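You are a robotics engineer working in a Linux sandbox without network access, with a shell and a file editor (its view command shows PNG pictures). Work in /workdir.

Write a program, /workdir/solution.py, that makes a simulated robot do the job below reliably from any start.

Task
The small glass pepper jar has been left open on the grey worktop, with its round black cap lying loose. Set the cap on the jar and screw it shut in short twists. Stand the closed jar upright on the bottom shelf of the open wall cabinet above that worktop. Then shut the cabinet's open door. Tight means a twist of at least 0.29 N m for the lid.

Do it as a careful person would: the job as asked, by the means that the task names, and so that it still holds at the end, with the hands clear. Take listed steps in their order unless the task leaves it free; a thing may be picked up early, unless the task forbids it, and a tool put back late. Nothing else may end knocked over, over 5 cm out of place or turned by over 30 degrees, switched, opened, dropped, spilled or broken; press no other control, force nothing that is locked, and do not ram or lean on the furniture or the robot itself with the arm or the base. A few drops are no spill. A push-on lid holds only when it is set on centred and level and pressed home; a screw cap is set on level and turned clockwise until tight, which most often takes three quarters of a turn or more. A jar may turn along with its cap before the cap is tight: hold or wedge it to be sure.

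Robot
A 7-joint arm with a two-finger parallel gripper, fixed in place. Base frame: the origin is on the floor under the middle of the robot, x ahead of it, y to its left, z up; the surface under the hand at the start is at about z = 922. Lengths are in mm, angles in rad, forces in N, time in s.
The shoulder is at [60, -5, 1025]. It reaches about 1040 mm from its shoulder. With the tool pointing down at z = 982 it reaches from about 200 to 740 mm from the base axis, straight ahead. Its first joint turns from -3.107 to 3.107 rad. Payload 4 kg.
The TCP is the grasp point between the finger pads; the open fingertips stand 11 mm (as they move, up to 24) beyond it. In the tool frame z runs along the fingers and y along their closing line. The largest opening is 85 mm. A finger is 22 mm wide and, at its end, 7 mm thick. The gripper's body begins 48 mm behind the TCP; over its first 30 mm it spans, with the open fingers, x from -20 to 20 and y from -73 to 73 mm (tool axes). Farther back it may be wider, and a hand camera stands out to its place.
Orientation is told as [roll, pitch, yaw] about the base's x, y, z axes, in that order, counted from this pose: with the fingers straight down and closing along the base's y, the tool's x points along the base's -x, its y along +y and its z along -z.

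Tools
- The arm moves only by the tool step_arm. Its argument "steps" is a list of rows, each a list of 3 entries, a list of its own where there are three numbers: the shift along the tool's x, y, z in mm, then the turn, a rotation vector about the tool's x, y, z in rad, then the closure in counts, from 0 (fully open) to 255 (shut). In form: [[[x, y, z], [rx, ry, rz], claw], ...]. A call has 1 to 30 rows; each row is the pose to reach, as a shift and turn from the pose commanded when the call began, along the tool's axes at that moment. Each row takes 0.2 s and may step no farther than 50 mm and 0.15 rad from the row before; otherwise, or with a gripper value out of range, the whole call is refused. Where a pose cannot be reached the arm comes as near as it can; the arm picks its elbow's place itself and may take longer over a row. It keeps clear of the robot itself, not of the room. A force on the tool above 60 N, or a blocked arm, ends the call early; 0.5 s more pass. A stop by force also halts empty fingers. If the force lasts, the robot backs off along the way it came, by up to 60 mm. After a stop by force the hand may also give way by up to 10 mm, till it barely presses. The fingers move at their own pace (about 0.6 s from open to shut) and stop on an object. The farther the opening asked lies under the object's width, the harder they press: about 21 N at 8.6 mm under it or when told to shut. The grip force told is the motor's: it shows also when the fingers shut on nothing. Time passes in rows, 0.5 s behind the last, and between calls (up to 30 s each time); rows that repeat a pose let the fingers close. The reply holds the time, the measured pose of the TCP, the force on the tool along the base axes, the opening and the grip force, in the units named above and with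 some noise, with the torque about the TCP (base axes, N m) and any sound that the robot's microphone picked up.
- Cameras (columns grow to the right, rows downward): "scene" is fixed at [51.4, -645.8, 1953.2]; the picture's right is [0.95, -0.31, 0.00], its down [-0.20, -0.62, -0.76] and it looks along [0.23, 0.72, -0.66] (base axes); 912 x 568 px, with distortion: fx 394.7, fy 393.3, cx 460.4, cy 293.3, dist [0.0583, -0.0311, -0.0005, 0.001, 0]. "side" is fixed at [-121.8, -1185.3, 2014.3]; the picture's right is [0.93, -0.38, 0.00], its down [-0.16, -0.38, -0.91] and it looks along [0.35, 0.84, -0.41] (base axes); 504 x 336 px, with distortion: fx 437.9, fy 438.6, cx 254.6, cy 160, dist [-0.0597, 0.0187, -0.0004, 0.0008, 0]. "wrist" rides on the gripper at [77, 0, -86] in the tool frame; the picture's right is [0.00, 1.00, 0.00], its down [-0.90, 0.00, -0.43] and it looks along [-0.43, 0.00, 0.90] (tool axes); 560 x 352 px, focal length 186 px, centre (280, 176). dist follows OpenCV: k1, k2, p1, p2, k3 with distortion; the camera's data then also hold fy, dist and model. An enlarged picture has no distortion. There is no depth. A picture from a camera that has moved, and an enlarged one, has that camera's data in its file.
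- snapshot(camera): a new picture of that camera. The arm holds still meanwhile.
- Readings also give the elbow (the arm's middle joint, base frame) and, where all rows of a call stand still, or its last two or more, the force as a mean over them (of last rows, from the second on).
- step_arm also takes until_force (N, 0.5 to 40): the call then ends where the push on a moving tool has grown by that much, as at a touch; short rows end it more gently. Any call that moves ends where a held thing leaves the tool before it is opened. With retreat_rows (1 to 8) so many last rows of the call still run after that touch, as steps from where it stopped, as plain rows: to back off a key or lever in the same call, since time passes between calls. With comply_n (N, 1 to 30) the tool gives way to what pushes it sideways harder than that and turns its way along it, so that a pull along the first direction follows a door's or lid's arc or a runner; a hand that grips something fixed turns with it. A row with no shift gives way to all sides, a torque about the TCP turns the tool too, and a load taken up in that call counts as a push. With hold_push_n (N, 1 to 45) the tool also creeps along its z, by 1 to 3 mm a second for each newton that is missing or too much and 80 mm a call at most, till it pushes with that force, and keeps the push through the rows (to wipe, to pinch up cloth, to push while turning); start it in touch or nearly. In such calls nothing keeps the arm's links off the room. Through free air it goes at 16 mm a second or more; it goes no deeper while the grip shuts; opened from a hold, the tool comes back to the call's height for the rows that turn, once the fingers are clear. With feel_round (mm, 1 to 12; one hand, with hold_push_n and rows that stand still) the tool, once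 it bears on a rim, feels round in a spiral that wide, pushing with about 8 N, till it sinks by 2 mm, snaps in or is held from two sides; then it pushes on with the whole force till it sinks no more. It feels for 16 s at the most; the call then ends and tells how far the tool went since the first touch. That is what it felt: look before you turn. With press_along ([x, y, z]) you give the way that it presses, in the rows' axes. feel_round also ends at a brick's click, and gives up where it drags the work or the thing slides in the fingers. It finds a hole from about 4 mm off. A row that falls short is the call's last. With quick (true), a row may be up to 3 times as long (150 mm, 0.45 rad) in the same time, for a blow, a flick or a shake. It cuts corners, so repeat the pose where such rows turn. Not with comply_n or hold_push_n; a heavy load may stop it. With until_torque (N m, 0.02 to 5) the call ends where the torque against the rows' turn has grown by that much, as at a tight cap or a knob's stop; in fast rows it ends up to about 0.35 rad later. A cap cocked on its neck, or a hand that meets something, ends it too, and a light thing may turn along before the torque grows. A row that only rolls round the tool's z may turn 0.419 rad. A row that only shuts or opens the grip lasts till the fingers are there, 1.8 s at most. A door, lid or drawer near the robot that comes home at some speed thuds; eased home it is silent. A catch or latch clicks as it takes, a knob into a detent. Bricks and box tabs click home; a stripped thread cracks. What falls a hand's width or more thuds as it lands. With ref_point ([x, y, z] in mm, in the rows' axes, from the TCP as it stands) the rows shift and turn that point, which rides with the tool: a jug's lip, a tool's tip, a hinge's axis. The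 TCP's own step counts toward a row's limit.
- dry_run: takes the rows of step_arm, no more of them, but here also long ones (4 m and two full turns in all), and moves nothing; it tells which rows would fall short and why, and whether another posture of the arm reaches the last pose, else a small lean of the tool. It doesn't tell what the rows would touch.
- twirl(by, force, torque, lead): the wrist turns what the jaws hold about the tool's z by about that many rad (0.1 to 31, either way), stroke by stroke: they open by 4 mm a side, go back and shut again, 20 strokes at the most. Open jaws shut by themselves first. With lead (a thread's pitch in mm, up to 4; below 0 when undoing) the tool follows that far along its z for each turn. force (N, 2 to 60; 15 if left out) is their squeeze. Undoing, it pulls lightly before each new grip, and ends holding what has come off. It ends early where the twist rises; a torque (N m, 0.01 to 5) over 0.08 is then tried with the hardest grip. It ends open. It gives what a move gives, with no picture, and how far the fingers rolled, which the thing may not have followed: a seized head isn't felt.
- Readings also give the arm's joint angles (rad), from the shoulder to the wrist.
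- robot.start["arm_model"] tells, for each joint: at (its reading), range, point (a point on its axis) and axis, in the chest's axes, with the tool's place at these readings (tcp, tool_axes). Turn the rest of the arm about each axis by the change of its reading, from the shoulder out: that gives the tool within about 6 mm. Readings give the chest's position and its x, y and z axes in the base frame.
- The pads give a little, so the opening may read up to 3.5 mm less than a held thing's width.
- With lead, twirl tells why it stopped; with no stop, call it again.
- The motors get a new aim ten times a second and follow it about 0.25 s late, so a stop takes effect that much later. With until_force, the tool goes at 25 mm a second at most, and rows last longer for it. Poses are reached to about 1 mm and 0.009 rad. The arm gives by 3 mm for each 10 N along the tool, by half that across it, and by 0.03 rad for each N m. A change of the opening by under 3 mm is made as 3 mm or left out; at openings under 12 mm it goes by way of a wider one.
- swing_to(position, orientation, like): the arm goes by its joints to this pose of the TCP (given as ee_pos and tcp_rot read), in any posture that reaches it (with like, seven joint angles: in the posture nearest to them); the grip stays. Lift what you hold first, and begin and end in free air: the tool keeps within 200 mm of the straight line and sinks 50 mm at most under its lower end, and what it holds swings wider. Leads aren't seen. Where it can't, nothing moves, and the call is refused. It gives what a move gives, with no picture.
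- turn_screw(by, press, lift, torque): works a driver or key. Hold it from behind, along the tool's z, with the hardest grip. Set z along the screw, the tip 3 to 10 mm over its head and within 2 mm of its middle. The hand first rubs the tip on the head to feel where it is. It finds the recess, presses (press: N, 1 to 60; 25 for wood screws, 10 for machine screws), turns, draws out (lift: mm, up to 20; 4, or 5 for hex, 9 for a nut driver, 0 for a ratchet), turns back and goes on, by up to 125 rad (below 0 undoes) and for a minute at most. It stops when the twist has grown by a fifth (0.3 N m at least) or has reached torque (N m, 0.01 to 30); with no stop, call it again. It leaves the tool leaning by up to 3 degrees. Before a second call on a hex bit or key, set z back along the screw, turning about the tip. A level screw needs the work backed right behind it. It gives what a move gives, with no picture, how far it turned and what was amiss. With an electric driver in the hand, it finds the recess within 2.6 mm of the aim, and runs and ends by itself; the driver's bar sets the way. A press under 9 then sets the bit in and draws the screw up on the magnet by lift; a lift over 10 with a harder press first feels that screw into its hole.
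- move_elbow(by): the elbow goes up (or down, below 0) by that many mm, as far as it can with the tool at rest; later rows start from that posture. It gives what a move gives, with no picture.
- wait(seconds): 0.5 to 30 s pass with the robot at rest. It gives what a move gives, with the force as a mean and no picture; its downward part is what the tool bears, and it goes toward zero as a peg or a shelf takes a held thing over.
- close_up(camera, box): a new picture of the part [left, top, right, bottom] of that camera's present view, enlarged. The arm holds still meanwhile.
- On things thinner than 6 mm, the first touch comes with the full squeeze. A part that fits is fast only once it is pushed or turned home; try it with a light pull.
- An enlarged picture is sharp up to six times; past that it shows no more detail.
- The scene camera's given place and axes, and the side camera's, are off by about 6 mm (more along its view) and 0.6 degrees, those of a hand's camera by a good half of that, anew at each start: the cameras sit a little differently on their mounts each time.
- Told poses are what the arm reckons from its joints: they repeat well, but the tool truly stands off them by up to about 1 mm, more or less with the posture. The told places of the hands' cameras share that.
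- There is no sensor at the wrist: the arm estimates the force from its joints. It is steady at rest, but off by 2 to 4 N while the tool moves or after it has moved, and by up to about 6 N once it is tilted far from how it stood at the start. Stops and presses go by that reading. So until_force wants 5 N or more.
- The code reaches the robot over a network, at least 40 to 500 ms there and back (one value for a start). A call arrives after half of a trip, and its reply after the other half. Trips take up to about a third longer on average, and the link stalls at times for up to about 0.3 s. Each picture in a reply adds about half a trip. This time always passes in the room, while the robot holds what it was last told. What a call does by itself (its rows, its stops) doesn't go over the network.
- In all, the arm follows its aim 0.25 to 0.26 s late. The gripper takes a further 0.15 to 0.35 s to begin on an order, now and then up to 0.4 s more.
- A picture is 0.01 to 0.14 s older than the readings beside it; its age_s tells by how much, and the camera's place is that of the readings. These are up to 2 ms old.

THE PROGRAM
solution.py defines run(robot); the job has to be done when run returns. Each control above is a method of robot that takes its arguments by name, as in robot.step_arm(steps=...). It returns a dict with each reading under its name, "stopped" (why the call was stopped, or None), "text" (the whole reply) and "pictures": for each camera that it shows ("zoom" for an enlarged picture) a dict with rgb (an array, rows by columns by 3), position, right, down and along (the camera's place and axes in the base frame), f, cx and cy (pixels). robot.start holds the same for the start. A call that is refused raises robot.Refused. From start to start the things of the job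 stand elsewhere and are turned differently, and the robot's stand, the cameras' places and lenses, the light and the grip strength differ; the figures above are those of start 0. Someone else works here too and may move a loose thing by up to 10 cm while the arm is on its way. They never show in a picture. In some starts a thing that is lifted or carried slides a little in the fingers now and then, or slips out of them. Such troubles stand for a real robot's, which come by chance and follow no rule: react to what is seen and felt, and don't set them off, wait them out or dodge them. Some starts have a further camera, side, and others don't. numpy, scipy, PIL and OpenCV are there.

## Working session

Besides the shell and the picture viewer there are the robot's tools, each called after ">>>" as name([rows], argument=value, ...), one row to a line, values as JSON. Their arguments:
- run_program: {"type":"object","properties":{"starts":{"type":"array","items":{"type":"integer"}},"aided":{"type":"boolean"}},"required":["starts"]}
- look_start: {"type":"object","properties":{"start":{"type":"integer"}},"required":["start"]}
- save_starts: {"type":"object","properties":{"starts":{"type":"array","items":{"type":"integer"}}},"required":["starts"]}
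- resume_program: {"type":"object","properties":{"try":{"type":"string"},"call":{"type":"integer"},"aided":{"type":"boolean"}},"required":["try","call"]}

Start 0 reads:
clock: 0.0
ee_pos: [371.8, -37.4, 1129.1]
tcp_rot: [0.0, 0.0, 0.0]
ft_force: [0.0, 0.0, 0.0]
moment: [0.0, 0.0, 0.0]
gripper_width: 85.1
grip_force: 0.1
joint angles: [-0.056, -0.002, 0.068, 1.595, 0.0, 1.55, -3.018]
elbow: [59.0, -5.0, 1446.1]
chest position: [-0.3, 0.1, 1024.8]
chest axes: [[1.0, 0.0, 0.0], [0.0, 1.0, 0.0], [0.0, 0.0, 1.0]]
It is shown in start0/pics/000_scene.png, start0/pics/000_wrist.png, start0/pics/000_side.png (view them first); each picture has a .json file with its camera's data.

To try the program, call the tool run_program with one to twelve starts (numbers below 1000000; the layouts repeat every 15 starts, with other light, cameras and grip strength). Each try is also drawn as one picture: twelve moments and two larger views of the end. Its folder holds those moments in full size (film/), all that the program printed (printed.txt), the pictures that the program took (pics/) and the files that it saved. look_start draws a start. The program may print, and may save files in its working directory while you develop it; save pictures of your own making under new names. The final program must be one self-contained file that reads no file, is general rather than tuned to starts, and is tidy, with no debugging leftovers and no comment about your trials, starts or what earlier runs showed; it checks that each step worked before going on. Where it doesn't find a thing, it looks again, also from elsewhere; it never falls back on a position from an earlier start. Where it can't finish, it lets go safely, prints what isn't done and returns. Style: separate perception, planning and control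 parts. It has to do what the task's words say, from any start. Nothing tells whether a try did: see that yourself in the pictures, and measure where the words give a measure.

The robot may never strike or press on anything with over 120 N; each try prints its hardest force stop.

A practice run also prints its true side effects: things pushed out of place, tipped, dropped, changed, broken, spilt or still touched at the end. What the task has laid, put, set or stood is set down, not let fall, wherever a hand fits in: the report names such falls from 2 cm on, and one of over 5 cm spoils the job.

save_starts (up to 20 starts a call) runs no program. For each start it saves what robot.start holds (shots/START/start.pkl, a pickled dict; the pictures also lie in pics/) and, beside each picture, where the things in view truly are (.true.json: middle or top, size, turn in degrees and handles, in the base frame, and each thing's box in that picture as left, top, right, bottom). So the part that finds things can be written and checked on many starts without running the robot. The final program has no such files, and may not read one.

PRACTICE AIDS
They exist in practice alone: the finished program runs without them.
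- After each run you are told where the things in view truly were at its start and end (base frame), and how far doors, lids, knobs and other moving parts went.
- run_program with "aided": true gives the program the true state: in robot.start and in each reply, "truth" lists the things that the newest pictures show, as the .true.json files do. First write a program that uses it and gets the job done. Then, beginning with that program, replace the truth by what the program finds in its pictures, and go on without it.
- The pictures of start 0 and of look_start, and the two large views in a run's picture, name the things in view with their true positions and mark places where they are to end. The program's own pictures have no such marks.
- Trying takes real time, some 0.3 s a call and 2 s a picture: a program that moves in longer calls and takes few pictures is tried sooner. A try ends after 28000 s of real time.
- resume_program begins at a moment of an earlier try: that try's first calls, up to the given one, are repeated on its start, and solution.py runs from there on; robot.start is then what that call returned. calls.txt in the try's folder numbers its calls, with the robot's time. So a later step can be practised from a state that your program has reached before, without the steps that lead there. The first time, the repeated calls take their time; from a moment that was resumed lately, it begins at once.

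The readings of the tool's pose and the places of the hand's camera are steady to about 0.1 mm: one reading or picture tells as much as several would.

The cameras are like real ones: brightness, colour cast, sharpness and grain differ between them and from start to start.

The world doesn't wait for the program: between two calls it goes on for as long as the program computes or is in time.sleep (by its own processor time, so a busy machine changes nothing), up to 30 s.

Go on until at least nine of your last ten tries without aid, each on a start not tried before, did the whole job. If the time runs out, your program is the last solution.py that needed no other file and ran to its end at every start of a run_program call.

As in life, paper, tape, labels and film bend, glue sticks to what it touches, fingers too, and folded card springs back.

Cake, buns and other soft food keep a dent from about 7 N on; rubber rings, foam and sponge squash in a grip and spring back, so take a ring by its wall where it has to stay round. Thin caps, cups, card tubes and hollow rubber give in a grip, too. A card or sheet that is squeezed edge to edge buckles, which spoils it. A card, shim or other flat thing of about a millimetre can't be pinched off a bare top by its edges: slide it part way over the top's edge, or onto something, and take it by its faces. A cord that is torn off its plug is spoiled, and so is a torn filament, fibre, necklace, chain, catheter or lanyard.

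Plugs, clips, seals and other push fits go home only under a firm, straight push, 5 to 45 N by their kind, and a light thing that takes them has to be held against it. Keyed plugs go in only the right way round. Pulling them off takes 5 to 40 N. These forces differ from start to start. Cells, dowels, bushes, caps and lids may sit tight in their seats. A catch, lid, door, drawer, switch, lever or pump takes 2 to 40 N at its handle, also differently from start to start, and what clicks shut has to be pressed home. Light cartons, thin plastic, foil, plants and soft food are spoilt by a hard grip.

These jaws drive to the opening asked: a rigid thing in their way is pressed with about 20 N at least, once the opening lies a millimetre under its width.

```bash
cd /workdir && ls -laR . | head -50 && cat start0/pics/*.json && nproc && free -g && python3 -c "import cv2, numpy, scipy; print(cv2.__version__, numpy.__version__, scipy.__version__)"; python3 --version; pip list 2>/dev/null
```

```text
.:
total 16
drwxr-xr-x  4 agent agent 4096 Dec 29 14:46 .
drwxr-xr-x 22 root  root  4096 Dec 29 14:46 ..
drwxr-xr-x  2 agent agent 4096 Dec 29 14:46 pics
drwxr-xr-x  3 agent agent 4096 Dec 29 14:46 start0

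./pics:
total 8
drwxr-xr-x 2 agent agent 4096 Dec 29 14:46 .
drwxr-xr-x 4 agent agent 4096 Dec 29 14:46 ..

./start0:
total 12
drwxr-xr-x 3 agent agent 4096 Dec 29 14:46 .
drwxr-xr-x 4 agent agent 4096 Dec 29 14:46 ..
drwxr-xr-x 2 agent agent 4096 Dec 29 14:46 pics

./start0/pics:
total 1152
drwxr-xr-x 2 agent agent   4096 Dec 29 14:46 .
drwxr-xr-x 3 agent agent   4096 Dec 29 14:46 ..
-rw-r--r-- 1 agent agent    274 Jan  1  1970 000_scene.json
-rw-r--r-- 1 agent agent 621097 Jan  1  1970 000_scene.png
-rw-r--r-- 1 agent agent    278 Jan  1  1970 000_side.json
-rw-r--r-- 1 agent agent 263068 Jan  1  1970 000_side.png
-rw-r--r-- 1 agent agent    192 Jan  1  1970 000_wrist.json
-rw-r--r-- 1 agent agent 268232 Jan  1  1970 000_wrist.png
{"position": [51.4, -645.8, 1953.2], "right": [0.9509, -0.3095, 0.0], "down": [-0.2027, -0.6229, -0.7555], "along": [0.2338, 0.7185, -0.6551], "f": 394.7, "cx": 460.4, "cy": 293.3, "fy": 393.3, "dist": [0.0583, -0.0311, -0.0005, 0.001, 0], "model": "radial", "age_s": 0.063}{"position": [-121.8, -1185.3, 2014.3], "right": [0.9254, -0.3791, 0.0], "down": [-0.1559, -0.3805, -0.9116], "along": [0.3456, 0.8435, -0.4112], "f": 437.9, "cx": 254.6, "cy": 160.0, "fy": 438.6, "dist": [-0.0597, 0.0187, -0.0004, 0.0008, 0], "model": "radial", "age_s": 0.063}{"position": [295.4, -38.0, 1214.9], "right": [-0.001, 1.0, -0.0004], "down": [0.9031, 0.001, 0.4294], "along": [0.4294, 0.0001, -0.9031], "f": 185.5, "cx": 280.0, "cy": 176.0, "age_s": 0.053}2
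               total        used        free      shared  buff/cache   available
Mem:               3           0           3           0           0           3
Swap:              0           0           0
4.12.0 2.3.5 1.16.1
Python 3.13.15
```

View /workdir/start0/pics/000_scene.png

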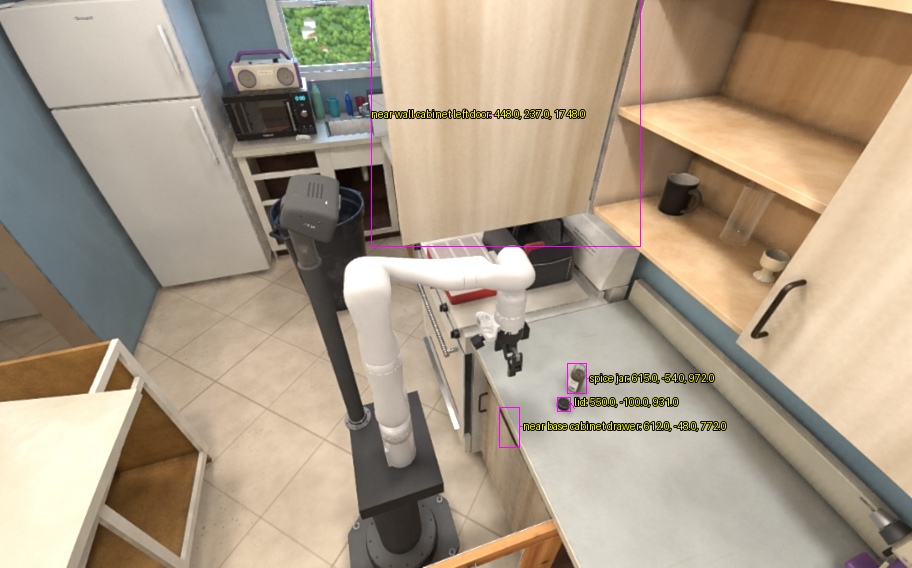

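View /workdir/start0/pics/000_wrist.png

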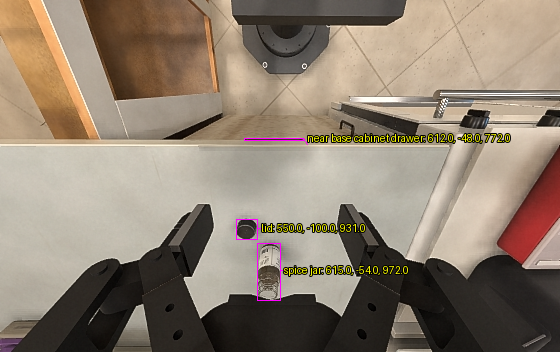

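View /workdir/start0/pics/000_side.png

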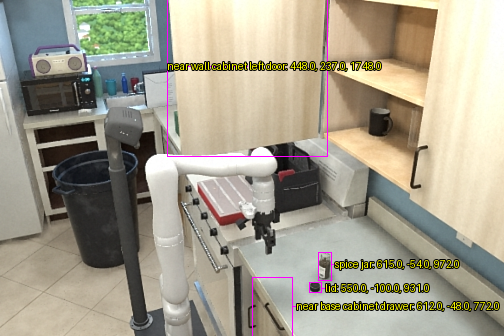

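>>> save_starts(starts=[0,1,2,3,4,5,6,7,8,9,10,11,12,13,14])

```text
shots/0: start.pkl, pics/000_scene.true.json, pics/000_wrist.true.json, pics/000_side.true.json
shots/1: start.pkl, pics/000_scene.true.json, pics/000_wrist.true.json, pics/000_side.true.json
shots/2: start.pkl, pics/000_scene.true.json, pics/000_wrist.true.json, pics/000_side.true.json
shots/3: start.pkl, pics/000_scene.true.json, pics/000_wrist.true.json, pics/000_side.true.json
shots/4: start.pkl, pics/000_scene.true.json, pics/000_wrist.true.json, pics/000_side.true.json
shots/5: start.pkl, pics/000_scene.true.json, pics/000_wrist.true.json, pics/000_side.true.json
shots/6: start.pkl, pics/000_scene.true.json, pics/000_wrist.true.json, pics/000_side.true.json
shots/7: start.pkl, pics/000_scene.true.json, pics/000_wrist.true.json, pics/000_side.true.json
shots/8: start.pkl, pics/000_scene.true.json, pics/000_wrist.true.json, pics/000_side.true.json
shots/9: start.pkl, pics/000_scene.true.json, pics/000_wrist.true.json, pics/000_side.true.json
shots/10: start.pkl, pics/000_scene.true.json, pics/000_wrist.true.json, pics/000_side.true.json
shots/11: start.pkl, pics/000_scene.true.json, pics/000_wrist.true.json, pics/000_side.true.json
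shots/12: start.pkl, pics/000_scene.true.json, pics/000_wrist.true.json, pics/000_side.true.json
shots/13: start.pkl, pics/000_scene.true.json, pics/000_wrist.true.json, pics/000_side.true.json
shots/14: start.pkl, pics/000_scene.true.json, pics/000_wrist.true.json, pics/000_side.true.json
```

```bash
cd /workdir && ls shots/0 shots/0/pics && cat shots/0/pics/*.true.json && python3 -c "
import pickle, numpy as np
d=pickle.load(open('shots/0/start.pkl','rb'))
for k,v in d.items():
    if k=='pictures':
        for c,p in v.items():
            print(c,{kk:(vv.shape if kk=='rgb' else vv) for kk,vv in p.items()})
    else: print(k, repr(v))
"
```

```text
shots/0:
pics
start.pkl

shots/0/pics:
000_scene.json
000_scene.png
000_scene.true.json
000_side.json
000_side.png
000_side.true.json
000_wrist.json
000_wrist.png
000_wrist.true.json
{"time_s": 0.0, "things": [{"name": "spice jar", "centre": [615.0, -54.0, 972.0], "size": [43.0, 43.0, 100.0], "yaw": -155.0, "tilt": 0, "foot_top_z": [922.0, 1022.0], "box": [567, 363, 586, 393]}, {"name": "near wall cabinet left door", "centre": [448.0, 237.0, 1748.0], "handles": [[208.0, 278.0, 1488.0]], "moves": "turns", "axis": [0.0, 0.0, -1.0], "pivot": [725.0, 246.0, 1368.0], "now": 90.0, "shut_open": [0.0, 100.0], "box": [371, -12, 640, 246]}, {"name": "lid", "centre": [550.0, -100.0, 931.0], "size": [39.0, 39.0, 18.0], "yaw": 0.0, "tilt": 0, "foot_top_z": [922.0, 940.0], "box": [557, 397, 570, 411]}, {"name": "near base cabinet drawer", "centre": [612.0, -48.0, 772.0], "handles": [[405.0, -47.0, 794.0]], "moves": "slides", "axis": [-1.0, 0.0, 0.0], "now": 0.0, "shut_open": [0.0, 360.0], "box": [499, 407, 519, 447]}]}{"time_s": 0.0, "things": [{"name": "spice jar", "centre": [615.0, -54.0, 972.0], "size": [43.0, 43.0, 100.0], "yaw": -155.0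, "tilt": 0, "foot_top_z": [922.0, 1022.0], "box": [318, 252, 331, 280]}, {"name": "near wall cabinet left door", "centre": [448.0, 237.0, 1748.0], "handles": [[208.0, 278.0, 1488.0]], "moves": "turns", "axis": [0.0, 0.0, -1.0], "pivot": [725.0, 246.0, 1368.0], "now": 90.0, "shut_open": [0.0, 100.0], "box": [167, -20, 327, 156]}, {"name": "lid", "centre": [550.0, -100.0, 931.0], "size": [39.0, 39.0, 18.0], "yaw": 0.0, "tilt": 0, "foot_top_z": [922.0, 940.0], "box": [309, 282, 321, 292]}, {"name": "near base cabinet drawer", "centre": [612.0, -48.0, 772.0], "handles": [[405.0, -47.0, 794.0]], "moves": "slides", "axis": [-1.0, 0.0, 0.0], "now": 0.0, "shut_open": [0.0, 360.0], "box": [252, 277, 292, 340]}]}{"time_s": 0.0, "things": [{"name": "spice jar", "centre": [615.0, -54.0, 972.0], "size": [43.0, 43.0, 100.0], "yaw": -155.0, "tilt": 0, "foot_top_z": [922.0, 1022.0], "box": [257, 243, 280, 300]}, {"name": "near wall cabinet left door", "centre": [448.0, 237.0, 1748.0], "handles": [[208.0, 278.0, 1488.0]], "moves": "turns", "axis": [0.0, 0.0, -1.0], "pivot": [725.0, 246.0, 1368.0], "now": 90.0, "shut_open": [0.0, 100.0]}, {"name": "lid", "centre": [550.0, -100.0, 931.0], "size": [39.0, 39.0, 18.0], "yaw": 0.0, "tilt": 0, "foot_top_z": [922.0, 940.0], "box": [236, 219, 257, 239]}, {"name": "near base cabinet drawer", "centre": [612.0, -48.0, 772.0], "handles": [[405.0, -47.0, 794.0]], "moves": "slides", "axis": [-1.0, 0.0, 0.0], "now": 0.0, "shut_open": [0.0, 360.0], "box": [244, 138, 303, 140]}]}stopped None
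text 'clock: 0.0\nee_pos: [371.8, -37.4, 1129.1]\ntcp_rot: [0.0, 0.0, 0.0]\nft_force: [0.0, 0.0, 0.0]\nmoment: [0.0, 0.0, 0.0]\ngripper_width: 85.1\ngrip_force: 0.1\njoint angles: [-0.056, -0.002, 0.068, 1.595, 0.0, 1.55, -3.018]\nelbow: [59.0, -5.0, 1446.1]\nchest position: [-0.3, 0.1, 1024.8]\nchest axes: [[1.0, 0.0, 0.0], [0.0, 1.0, 0.0], [0.0, 0.0, 1.0]]'
clock 0.0
ee_pos [371.8, -37.4, 1129.1]
tcp_rot [0.0, 0.0, 0.0]
ft_force [0.0, 0.0, 0.0]
moment [0.0, 0.0, 0.0]
gripper_width 85.1
grip_force 0.1
joint angles [-0.056, -0.002, 0.068, 1.595, 0.0, 1.55, -3.018]
elbow [59.0, -5.0, 1446.1]
chest position [-0.3, 0.1, 1024.8]
chest axes [[1.0, 0.0, 0.0], [0.0, 1.0, 0.0], [0.0, 0.0, 1.0]]
scene {'position': array([  51.4, -645.8, 1953.2]), 'right': array([ 0.9509, -0.3095,  0.    ]), 'down': array([-0.2027, -0.6229, -0.7555]), 'along': array([ 0.2338,  0.7185, -0.6551]), 'f': 394.7, 'cx': 460.4, 'cy': 293.3, 'fy': 393.3, 'dist': array([ 0.0583, -0.0311, -0.0005,  0.001 ,  0.    ]), 'model': 'radial', 'age_s': 0.063, 'rgb': (568, 912, 3)}
wrist {'position': array([ 295.4,  -38. , 1214.9]), 'right': array([-1.e-03,  1.e+00, -4.e-04]), 'down': array([0.9031, 0.001 , 0.4294]), 'along': array([ 4.294e-01,  1.000e-04, -9.031e-01]), 'f': 185.5, 'cx': 280.0, 'cy': 176.0, 'age_s': 0.053, 'rgb': (352, 560, 3)}
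side {'position': array([ -121.8, -1185.3,  2014.3]), 'right': array([ 0.9254, -0.3791,  0.    ]), 'down': array([-0.1559, -0.3805, -0.9116]), 'along': array([ 0.3456,  0.8435, -0.4112]), 'f': 437.9, 'cx': 254.6, 'cy': 160.0, 'fy': 438.6, 'dist': array([-0.0597,  0.0187, -0.0004,  0.0008,  0.    ]), 'model': 'radial', 'age_s': 0.063, 'rgb': (336, 504, 3)}
arm_model {'at': [-0.05585, -0.00244, 0.06807, 1.59488, 0.0, 1.54933, -3.01715], 'range': [[-3.05433, 3.05433], [-2.19911, 2.19911], [-3.05433, 3.05433], [0.03491, 2.53073], [-3.05433, 3.05433], [-2.04204, 2.04204], [-3.05433, 3.05433]], 'point': [[60.0, 0.0, -128.4], [59.7, -5.4, 0.0], [58.8, -11.7, 210.4], [59.1, -5.3, 420.8], [266.7, -24.8, 416.2], [371.8, -37.7, 413.9], [371.8, -37.5, 246.5]], 'axis': [[0.0, 0.0, 1.0], [0.0559, 0.9984, 0.0], [0.0024, -0.0001, -1.0], [0.1237, 0.9923, 0.0002], [-0.9921, 0.1237, 0.0217], [0.1237, 0.9923, 0.0001], [0.0003, -0.0001, 1.0]], 'slides': [False, False, False, False, False, False, False], 'tcp': [371.7, -37.5, 104.4], 'tool_axes': [[-1.0, -0.0004, 0.0003], [-0.0004, 1.0, 0.0001], [-0.0003, 0.0001, -1.0]]}
```

```bash
cd /workdir && python3 -c "
import pickle, json, numpy as np, glob
for s in range(15):
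    d=pickle.load(open(f'shots/{s}/start.pkl','rb'))
    print('==',s,d['ee_pos'],d['tcp_rot'],d['chest position'],d['joint angles'],list(d['pictures']))
    p=d['pictures']['scene']; print('  scene',p['position'],p['along'],p['f'],p['rgb'].shape, 'wrist', d['pictures']['wrist']['f'], d['pictures']['wrist']['rgb'].shape)
    seen={}
    for f in glob.glob(f'shots/{s}/pics/*.true.json'):
        for t in json.load(open(f))['things']:
            t.pop('box',None); seen[t['name']]=t
    for n,t in seen.items(): print('  ',t)
"
```

```text
== 0 [371.8, -37.4, 1129.1] [0.0, 0.0, 0.0] [-0.3, 0.1, 1024.8] [-0.056, -0.002, 0.068, 1.595, 0.0, 1.55, -3.018] ['scene', 'wrist', 'side']
  scene [  51.4 -645.8 1953.2] [ 0.2338  0.7185 -0.6551] 394.7 (568, 912, 3) wrist 185.5 (352, 560, 3)
   {'name': 'spice jar', 'centre': [615.0, -54.0, 972.0], 'size': [43.0, 43.0, 100.0], 'yaw': -155.0, 'tilt': 0, 'foot_top_z': [922.0, 1022.0]}
   {'name': 'near wall cabinet left door', 'centre': [448.0, 237.0, 1748.0], 'handles': [[208.0, 278.0, 1488.0]], 'moves': 'turns', 'axis': [0.0, 0.0, -1.0], 'pivot': [725.0, 246.0, 1368.0], 'now': 90.0, 'shut_open': [0.0, 100.0]}
   {'name': 'lid', 'centre': [550.0, -100.0, 931.0], 'size': [39.0, 39.0, 18.0], 'yaw': 0.0, 'tilt': 0, 'foot_top_z': [922.0, 940.0]}
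   {'name': 'near base cabinet drawer', 'centre': [612.0, -48.0, 772.0], 'handles': [[405.0, -47.0, 794.0]], 'moves': 'slides', 'axis': [-1.0, 0.0, 0.0], 'now': 0.0, 'shut_open': [0.0, 360.0]}
== 1 [491.1, 73.2, 1129.6] [0.002, 0.002, -0.002] [0.1, 0.1, 1024.6] [-0.398, 0.433, -0.944, 1.211, 0.346, 1.662, 2.672] ['scene', 'wrist', 'side']
  scene [ 222.9 -647.5 1952.6] [ 0.5044  0.4301 -0.7487] 389.1 (568, 912, 3) wrist 185.5 (352, 560, 3)
   {'name': 'spice jar', 'centre': [709.0, -438.0, 972.0], 'size': [43.0, 43.0, 100.0], 'yaw': -138.0, 'tilt': 0, 'foot_top_z': [922.0, 1022.0]}
   {'name': 'near wall cabinet left door', 'centre': [498.0, 187.0, 1748.0], 'handles': [[258.0, 228.0, 1488.0]], 'moves': 'turns', 'axis': [0.0, 0.0, -1.0], 'pivot': [775.0, 196.0, 1368.0], 'now': 90.0, 'shut_open': [0.0, 100.0]}
   {'name': 'lid', 'centre': [600.0, -150.0, 931.0], 'size': [39.0, 39.0, 18.0], 'yaw': 0.0, 'tilt': 0, 'foot_top_z': [922.0, 940.0]}
   {'name': 'range oven dial', 'centre': [400.0, 293.0, 852.0], 'handles': [[400.0, 293.0, 852.0]], 'moves': 'turns', 'axis': [1.0, 0.0, 0.0], 'pivot': [414.0, 293.0, 852.0], 'now': 0.0, 'shut_open': [0.0, 260.0]}
   {'name': 'near base cabinet drawer', 'centre': [662.0, -98.0, 772.0], 'handles': [[455.0, -97.0, 794.0]], 'moves': 'slides', 'axis': [-1.0, 0.0, 0.0], 'now': 0.0, 'shut_open': [0.0, 360.0]}
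== 2 [370.7, -49.8, 1129.2] [0.0, -0.001, 0.0] [-0.1, -0.1, 1024.8] [1.695, -0.499, 1.218, 1.618, 0.469, 1.693, 2.683] ['scene', 'wrist', 'side']
  scene [ 4.0000e-01 -1.1590e+03  2.1109e+03] [ 0.231   0.8308 -0.5063] 725.9 (568, 912, 3) wrist 185.5 (352, 560, 3)
   {'name': 'spice jar', 'centre': [693.0, -249.0, 972.0], 'size': [43.0, 43.0, 100.0], 'yaw': -29.0, 'tilt': 0, 'foot_top_z': [922.0, 1022.0]}
   {'name': 'near wall cabinet left door', 'centre': [398.0, 287.0, 1748.0], 'handles': [[158.0, 328.0, 1488.0]], 'moves': 'turns', 'axis': [0.0, 0.0, -1.0], 'pivot': [675.0, 296.0, 1368.0], 'now': 90.0, 'shut_open': [0.0, 100.0]}
   {'name': 'lid', 'centre': [500.0, -50.0, 931.0], 'size': [39.0, 39.0, 18.0], 'yaw': 0.0, 'tilt': 0, 'foot_top_z': [922.0, 940.0]}
   {'name': 'near base cabinet drawer', 'centre': [562.0, 2.0, 772.0], 'handles': [[355.0, 3.0, 794.0]], 'moves': 'slides', 'axis': [-1.0, 0.0, 0.0], 'now': 0.0, 'shut_open': [0.0, 360.0]}
== 3 [490.2, 82.6, 1129.4] [0.0, -0.002, 0.002] [0.0, -0.0, 1024.8] [-2.262, -0.778, -1.356, 1.21, -0.841, 1.972, -2.564] ['scene', 'wrist', 'side']
  scene [-593.8 -746.4 2259.8] [ 0.7149  0.3705 -0.593 ] 771.4 (568, 912, 3) wrist 185.5 (352, 560, 3)
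   {'name': 'spice jar', 'centre': [510.0, -523.0, 972.0], 'size': [43.0, 43.0, 100.0], 'yaw': 37.0, 'tilt': 0, 'foot_top_z': [922.0, 1022.0]}
   {'name': 'near wall cabinet left door', 'centre': [555.0, -149.0, 1748.0], 'handles': [[414.0, 49.0, 1488.0]], 'moves': 'turns', 'axis': [0.0, 0.0, -1.0], 'pivot': [757.0, -339.0, 1368.0], 'now': 90.0, 'shut_open': [0.0, 100.0]}
   {'name': 'range oven dial', 'centre': [561.0, -5.0, 852.0], 'handles': [[561.0, -5.0, 852.0]], 'moves': 'turns', 'axis': [0.71, -0.71, 0.0], 'pivot': [571.0, -15.0, 852.0], 'now': 0.0, 'shut_open': [0.0, 260.0]}
   {'name': 'range front right knob', 'centre': [671.0, 105.0, 852.0], 'handles': [[671.0, 105.0, 852.0]], 'moves': 'turns', 'axis': [-0.71, 0.71, 0.0], 'pivot': [681.0, 96.0, 852.0], 'now': 180.0, 'shut_open': [180.0, 0.0]}
   {'name': 'screw organiser lid', 'centre': [833.0, 87.0, 982.0], 'handles': [[929.0, -6.0, 982.0]], 'moves': 'turns', 'axis': [-0.69, -0.72, 0.0], 'pivot': [744.0, 172.0, 982.0], 'now': -0.0, 'shut_open': [0.0, 100.0]}
   {'name': 'screw organiser', 'centre': [833.0, 87.0, 952.0], 'size': [360.0, 245.0, 50.0], 'yaw': 46.0, 'tilt': 0, 'foot_top_z': [927.0, 977.0]}
   {'name': 'range back right knob', 'centre': [782.0, 216.0, 852.0], 'handles': [[782.0, 216.0, 852.0]], 'moves': 'turns', 'axis': [-0.71, 0.71, 0.0], 'pivot': [792.0, 206.0, 852.0], 'now': 180.0, 'shut_open': [180.0, 0.0]}
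== 4 [371.0, -48.3, 1129.3] [0.0, -0.002, 0.002] [0.1, -0.0, 1024.7] [-2.136, -0.518, -1.22, 1.567, -0.492, 1.744, -2.269] ['scene', 'wrist', 'side']
  scene [-580.5 -818.9 2210.3] [ 0.6992  0.4639 -0.544 ] 771.4 (568, 912, 3) wrist 185.5 (352, 560, 3)
   {'name': 'spice jar', 'centre': [571.0, -468.0, 972.0], 'size': [43.0, 43.0, 100.0], 'yaw': 43.0, 'tilt': 0, 'foot_top_z': [922.0, 1022.0]}
   {'name': 'near wall cabinet bottom shelf', 'top': [523.0, -747.0, 1382.0], 'size': [1036.0, 260.0], 'yaw': -135.0}
   {'name': 'near wall cabinet left door', 'centre': [591.0, -43.0, 1748.0], 'handles': [[450.0, 156.0, 1488.0]], 'moves': 'turns', 'axis': [0.0, 0.0, -1.0], 'pivot': [793.0, -233.0, 1368.0], 'now': 90.0, 'shut_open': [0.0, 100.0]}
   {'name': 'lid', 'centre': [424.0, -354.0, 931.0], 'size': [39.0, 39.0, 18.0], 'yaw': -45.0, 'tilt': 0, 'foot_top_z': [922.0, 940.0]}
   {'name': 'range oven dial', 'centre': [596.0, 101.0, 852.0], 'handles': [[596.0, 101.0, 852.0]], 'moves': 'turns', 'axis': [0.71, -0.71, 0.0], 'pivot': [606.0, 91.0, 852.0], 'now': 0.0, 'shut_open': [0.0, 260.0]}
== 5 [491.8, -85.0, 1129.4] [0.0, 0.0, 0.0] [0.0, -0.1, 1024.9] [-0.007, 0.304, 0.281, 1.236, -0.084, 1.614, -2.868] ['scene', 'wrist', 'side']
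  scene [ -196.5 -1027.7  2131.6] [ 0.4037  0.7631 -0.5046] 771.4 (568, 912, 3) wrist 185.5 (352, 560, 3)
   {'name': 'spice jar', 'centre': [717.0, -228.0, 972.0], 'size': [43.0, 43.0, 100.0], 'yaw': 119.0, 'tilt': 0, 'foot_top_z': [922.0, 1022.0]}
   {'name': 'near wall cabinet left door', 'centre': [448.0, 237.0, 1748.0], 'handles': [[208.0, 278.0, 1488.0]], 'moves': 'turns', 'axis': [0.0, 0.0, -1.0], 'pivot': [725.0, 246.0, 1368.0], 'now': 90.0, 'shut_open': [0.0, 100.0]}
   {'name': 'lid', 'centre': [550.0, -100.0, 931.0], 'size': [39.0, 39.0, 18.0], 'yaw': 0.0, 'tilt': 0, 'foot_top_z': [922.0, 940.0]}
   {'name': 'near base cabinet drawer', 'centre': [612.0, -48.0, 772.0], 'handles': [[405.0, -47.0, 794.0]], 'moves': 'slides', 'axis': [-1.0, 0.0, 0.0], 'now': 0.0, 'shut_open': [0.0, 360.0]}
== 6 [489.0, -97.2, 1129.4] [0.0, 0.0, 0.0] [-0.0, 0.1, 1024.8] [-0.033, 0.304, 0.286, 1.234, -0.086, 1.614, -2.84] ['scene', 'wrist', 'side']
  scene [-278.  -890.8 2166.8] [ 0.5159  0.6768 -0.5251] 771.4 (568, 912, 3) wrist 185.5 (352, 560, 3)
   {'name': 'spice jar', 'centre': [800.0, -206.0, 972.0], 'size': [43.0, 43.0, 100.0], 'yaw': -114.0, 'tilt': 0, 'foot_top_z': [922.0, 1022.0]}
   {'name': 'near wall cabinet left door', 'centre': [498.0, 187.0, 1748.0], 'handles': [[258.0, 228.0, 1488.0]], 'moves': 'turns', 'axis': [0.0, 0.0, -1.0], 'pivot': [775.0, 196.0, 1368.0], 'now': 90.0, 'shut_open': [0.0, 100.0]}
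   {'name': 'lid', 'centre': [600.0, -150.0, 931.0], 'size': [39.0, 39.0, 18.0], 'yaw': 0.0, 'tilt': 0, 'foot_top_z': [922.0, 940.0]}
   {'name': 'near base cabinet drawer', 'centre': [662.0, -98.0, 772.0], 'handles': [[455.0, -97.0, 794.0]], 'moves': 'slides', 'axis': [-1.0, 0.0, 0.0], 'now': 0.0, 'shut_open': [0.0, 360.0]}
== 7 [491.1, -84.6, 1129.7] [-0.002, 0.0, 0.0] [0.1, -0.0, 1024.7] [-0.005, 0.302, 0.283, 1.236, -0.08, 1.614, -2.871] ['scene', 'wrist', 'side']
  scene [-363.9 -889.6 2088.5] [ 0.5275  0.6938 -0.4903] 771.4 (568, 912, 3) wrist 185.5 (352, 560, 3)
   {'name': 'spice jar', 'centre': [578.0, -199.0, 972.0], 'size': [43.0, 43.0, 100.0], 'yaw': 141.0, 'tilt': 0, 'foot_top_z': [922.0, 1022.0]}
   {'name': 'near wall cabinet left door', 'centre': [448.0, 237.0, 1748.0], 'handles': [[208.0, 278.0, 1488.0]], 'moves': 'turns', 'axis': [0.0, 0.0, -1.0], 'pivot': [725.0, 246.0, 1368.0], 'now': 90.0, 'shut_open': [0.0, 100.0]}
   {'name': 'lid', 'centre': [550.0, -100.0, 931.0], 'size': [39.0, 39.0, 18.0], 'yaw': 0.0, 'tilt': 0, 'foot_top_z': [922.0, 940.0]}
   {'name': 'near base cabinet drawer', 'centre': [612.0, -48.0, 772.0], 'handles': [[405.0, -47.0, 794.0]], 'moves': 'slides', 'axis': [-1.0, 0.0, 0.0], 'now': 0.0, 'shut_open': [0.0, 360.0]}
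== 8 [373.5, 3.7, 1129.7] [0.0, 0.0, 0.0] [-0.2, -0.1, 1024.7] [-1.934, -0.466, -1.26, 1.569, -0.447, 1.71, -2.499] ['scene', 'wrist', 'side']
  scene [   -9.7 -1151.8  2005.3] [ 0.2691  0.8708 -0.4115] 771.4 (568, 912, 3) wrist 185.5 (352, 560, 3)
   {'name': 'spice jar', 'centre': [689.0, -47.0, 972.0], 'size': [43.0, 43.0, 100.0], 'yaw': -90.0, 'tilt': 0, 'foot_top_z': [922.0, 1022.0]}
   {'name': 'near wall cabinet bottom shelf', 'top': [898.0, -208.0, 1382.0], 'size': [1036.0, 260.0], 'yaw': -90.0}
   {'name': 'near wall cabinet left door', 'centre': [448.0, 337.0, 1748.0], 'handles': [[208.0, 378.0, 1488.0]], 'moves': 'turns', 'axis': [0.0, 0.0, -1.0], 'pivot': [725.0, 346.0, 1368.0], 'now': 90.0, 'shut_open': [0.0, 100.0]}
   {'name': 'lid', 'centre': [550.0, 0.0, 931.0], 'size': [39.0, 39.0, 18.0], 'yaw': 0.0, 'tilt': 0, 'foot_top_z': [922.0, 940.0]}
   {'name': 'near base cabinet drawer', 'centre': [612.0, 52.0, 772.0], 'handles': [[405.0, 53.0, 794.0]], 'moves': 'slides', 'axis': [-1.0, 0.0, 0.0], 'now': 0.0, 'shut_open': [0.0, 360.0]}
== 9 [370.7, -50.6, 1129.2] [0.0, -0.002, 0.0] [0.0, -0.2, 1024.8] [1.695, -0.499, 1.218, 1.618, 0.471, 1.693, 2.683] ['scene', 'wrist', 'side']
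  scene [  246.5 -1233.1  2168.4] [ 0.1187  0.8493 -0.5144] 771.4 (568, 912, 3) wrist 185.5 (352, 560, 3)
   {'name': 'spice jar', 'centre': [787.0, -158.0, 972.0], 'size': [43.0, 43.0, 100.0], 'yaw': -120.0, 'tilt': 0, 'foot_top_z': [922.0, 1022.0]}
   {'name': 'near wall cabinet left door', 'centre': [448.0, 237.0, 1748.0], 'handles': [[208.0, 278.0, 1488.0]], 'moves': 'turns', 'axis': [0.0, 0.0, -1.0], 'pivot': [725.0, 246.0, 1368.0], 'now': 90.0, 'shut_open': [0.0, 100.0]}
   {'name': 'lid', 'centre': [550.0, -100.0, 931.0], 'size': [39.0, 39.0, 18.0], 'yaw': 0.0, 'tilt': 0, 'foot_top_z': [922.0, 940.0]}
   {'name': 'near base cabinet drawer', 'centre': [612.0, -48.0, 772.0], 'handles': [[405.0, -47.0, 794.0]], 'moves': 'slides', 'axis': [-1.0, 0.0, 0.0], 'now': 0.0, 'shut_open': [0.0, 360.0]}
== 10 [486.4, -108.9, 1129.4] [0.0, -0.001, 0.0] [0.0, 0.1, 1024.7] [0.054, 0.312, 0.457, 1.239, -0.136, 1.62, -2.763] ['scene', 'wrist', 'side']
  scene [  -49.8 -1045.3  2224.2] [ 0.295   0.7498 -0.5923] 704.9 (568, 912, 3) wrist 185.5 (352, 560, 3)
   {'name': 'spice jar', 'centre': [590.0, -315.0, 972.0], 'size': [43.0, 43.0, 100.0], 'yaw': 143.0, 'tilt': 0, 'foot_top_z': [922.0, 1022.0]}
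   {'name': 'near wall cabinet left door', 'centre': [448.0, 237.0, 1748.0], 'handles': [[208.0, 278.0, 1488.0]], 'moves': 'turns', 'axis': [0.0, 0.0, -1.0], 'pivot': [725.0, 246.0, 1368.0], 'now': 90.0, 'shut_open': [0.0, 100.0]}
   {'name': 'lid', 'centre': [550.0, -100.0, 931.0], 'size': [39.0, 39.0, 18.0], 'yaw': 0.0, 'tilt': 0, 'foot_top_z': [922.0, 940.0]}
   {'name': 'near base cabinet drawer', 'centre': [612.0, -48.0, 772.0], 'handles': [[405.0, -47.0, 794.0]], 'moves': 'slides', 'axis': [-1.0, 0.0, 0.0], 'now': 0.0, 'shut_open': [0.0, 360.0]}
== 11 [370.3, -53.2, 1129.1] [0.0, -0.002, -0.002] [-0.1, 0.1, 1024.7] [1.693, -0.508, 1.213, 1.618, 0.478, 1.698, 2.679] ['scene', 'wrist', 'side']
  scene [  52.1 -496.  1953.3] [ 0.3622  0.6857 -0.6314] 419.0 (568, 912, 3) wrist 185.5 (352, 560, 3)
   {'name': 'spice jar', 'centre': [651.0, -155.0, 972.0], 'size': [43.0, 43.0, 100.0], 'yaw': -127.0, 'tilt': 0, 'foot_top_z': [922.0, 1022.0]}
   {'name': 'near wall cabinet left door', 'centre': [448.0, 237.0, 1748.0], 'handles': [[208.0, 278.0, 1488.0]], 'moves': 'turns', 'axis': [0.0, 0.0, -1.0], 'pivot': [725.0, 246.0, 1368.0], 'now': 90.0, 'shut_open': [0.0, 100.0]}
   {'name': 'lid', 'centre': [550.0, -100.0, 931.0], 'size': [39.0, 39.0, 18.0], 'yaw': 0.0, 'tilt': 0, 'foot_top_z': [922.0, 940.0]}
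   {'name': 'near base cabinet drawer', 'centre': [612.0, -48.0, 772.0], 'handles': [[405.0, -47.0, 794.0]], 'moves': 'slides', 'axis': [-1.0, 0.0, 0.0], 'now': 0.0, 'shut_open': [0.0, 360.0]}
== 12 [492.8, -77.1, 1129.2] [0.0, 0.0, 0.0] [0.0, -0.1, 1024.8] [0.07, 0.307, 0.37, 1.239, -0.11, 1.616, -2.862] ['scene', 'wrist', 'side']
  scene [-1198.8 -1016.3  1708.4] [ 0.9144  0.3617 -0.1819] 771.4 (568, 912, 3) wrist 185.5 (352, 560, 3)
   {'name': 'spice jar', 'centre': [566.0, -532.0, 972.0], 'size': [43.0, 43.0, 100.0], 'yaw': 67.0, 'tilt': 0, 'foot_top_z': [922.0, 1022.0]}
   {'name': 'near wall cabinet left door', 'centre': [591.0, -43.0, 1748.0], 'handles': [[450.0, 156.0, 1488.0]], 'moves': 'turns', 'axis': [0.0, 0.0, -1.0], 'pivot': [793.0, -233.0, 1368.0], 'now': 90.0, 'shut_open': [0.0, 100.0]}
   {'name': 'lid', 'centre': [424.0, -354.0, 931.0], 'size': [39.0, 39.0, 18.0], 'yaw': -45.0, 'tilt': 0, 'foot_top_z': [922.0, 940.0]}
   {'name': 'range oven dial', 'centre': [596.0, 101.0, 852.0], 'handles': [[596.0, 101.0, 852.0]], 'moves': 'turns', 'axis': [0.71, -0.71, 0.0], 'pivot': [606.0, 91.0, 852.0], 'now': 0.0, 'shut_open': [0.0, 260.0]}
== 13 [484.9, -114.8, 1129.1] [0.002, 0.0, 0.0] [0.1, -0.0, 1024.7] [0.03, 0.312, 0.445, 1.239, -0.134, 1.62, -2.752] ['scene', 'wrist', 'side']
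  scene [  137.2 -1244.6  2105.3] [ 0.1798  0.8369 -0.517 ] 686.0 (568, 912, 3) wrist 185.5 (352, 560, 3)
   {'name': 'spice jar', 'centre': [627.0, -355.0, 972.0], 'size': [43.0, 43.0, 100.0], 'yaw': 54.0, 'tilt': 0, 'foot_top_z': [922.0, 1022.0]}
   {'name': 'near wall cabinet left door', 'centre': [448.0, 237.0, 1748.0], 'handles': [[208.0, 278.0, 1488.0]], 'moves': 'turns', 'axis': [0.0, 0.0, -1.0], 'pivot': [725.0, 246.0, 1368.0], 'now': 90.0, 'shut_open': [0.0, 100.0]}
   {'name': 'lid', 'centre': [550.0, -100.0, 931.0], 'size': [39.0, 39.0, 18.0], 'yaw': 0.0, 'tilt': 0, 'foot_top_z': [922.0, 940.0]}
   {'name': 'near base cabinet drawer', 'centre': [612.0, -48.0, 772.0], 'handles': [[405.0, -47.0, 794.0]], 'moves': 'slides', 'axis': [-1.0, 0.0, 0.0], 'now': 0.0, 'shut_open': [0.0, 360.0]}
== 14 [488.2, -102.3, 1129.3] [0.0, 0.0, 0.0] [0.0, -0.1, 1024.9] [0.063, 0.312, 0.449, 1.239, -0.134, 1.62, -2.78] ['scene', 'wrist', 'side']
  scene [-323.2 -992.8 2034.1] [ 0.4859  0.741  -0.4634] 740.4 (568, 912, 3) wrist 185.5 (352, 560, 3)
   {'name': 'spice jar', 'centre': [581.0, -282.0, 972.0], 'size': [43.0, 43.0, 100.0], 'yaw': 179.0, 'tilt': 0, 'foot_top_z': [922.0, 1022.0]}
   {'name': 'near wall cabinet left door', 'centre': [448.0, 237.0, 1748.0], 'handles': [[208.0, 278.0, 1488.0]], 'moves': 'turns', 'axis': [0.0, 0.0, -1.0], 'pivot': [725.0, 246.0, 1368.0], 'now': 90.0, 'shut_open': [0.0, 100.0]}
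   {'name': 'lid', 'centre': [550.0, -100.0, 931.0], 'size': [39.0, 39.0, 18.0], 'yaw': 0.0, 'tilt': 0, 'foot_top_z': [922.0, 940.0]}
   {'name': 'near base cabinet drawer', 'centre': [612.0, -48.0, 772.0], 'handles': [[405.0, -47.0, 794.0]], 'moves': 'slides', 'axis': [-1.0, 0.0, 0.0], 'now': 0.0, 'shut_open': [0.0, 360.0]}
```

```bash
cd /workdir && mkdir -p work && python3 -c "
import pickle, numpy as np, cv2
for cam,cols in (('scene',2),('wrist',4)):
  ims=[]
  for s in range(15):
    d=pickle.load(open(f'shots/{s}/start.pkl','rb'))
    im=d['pictures'][cam]['rgb'][:,:,::-1].copy()
    cv2.putText(im,str(s),(10,30),0,1,(0,0,255),2)
    ims.append(im)
  ims.append(np.zeros_like(ims[0]))
  if cam=='scene':
    for k in range(4):
      cv2.imwrite(f'work/scene{k}.png',np.vstack([np.hstack(ims[4*k:4*k+2]),np.hstack(ims[4*k+2:4*k+4])]))
  else:
    cv2.imwrite('work/wrist.png',np.vstack([np.hstack(ims[4*k:4*k+4]) for k in range(4)]))
"
```

```text
(no output)
```

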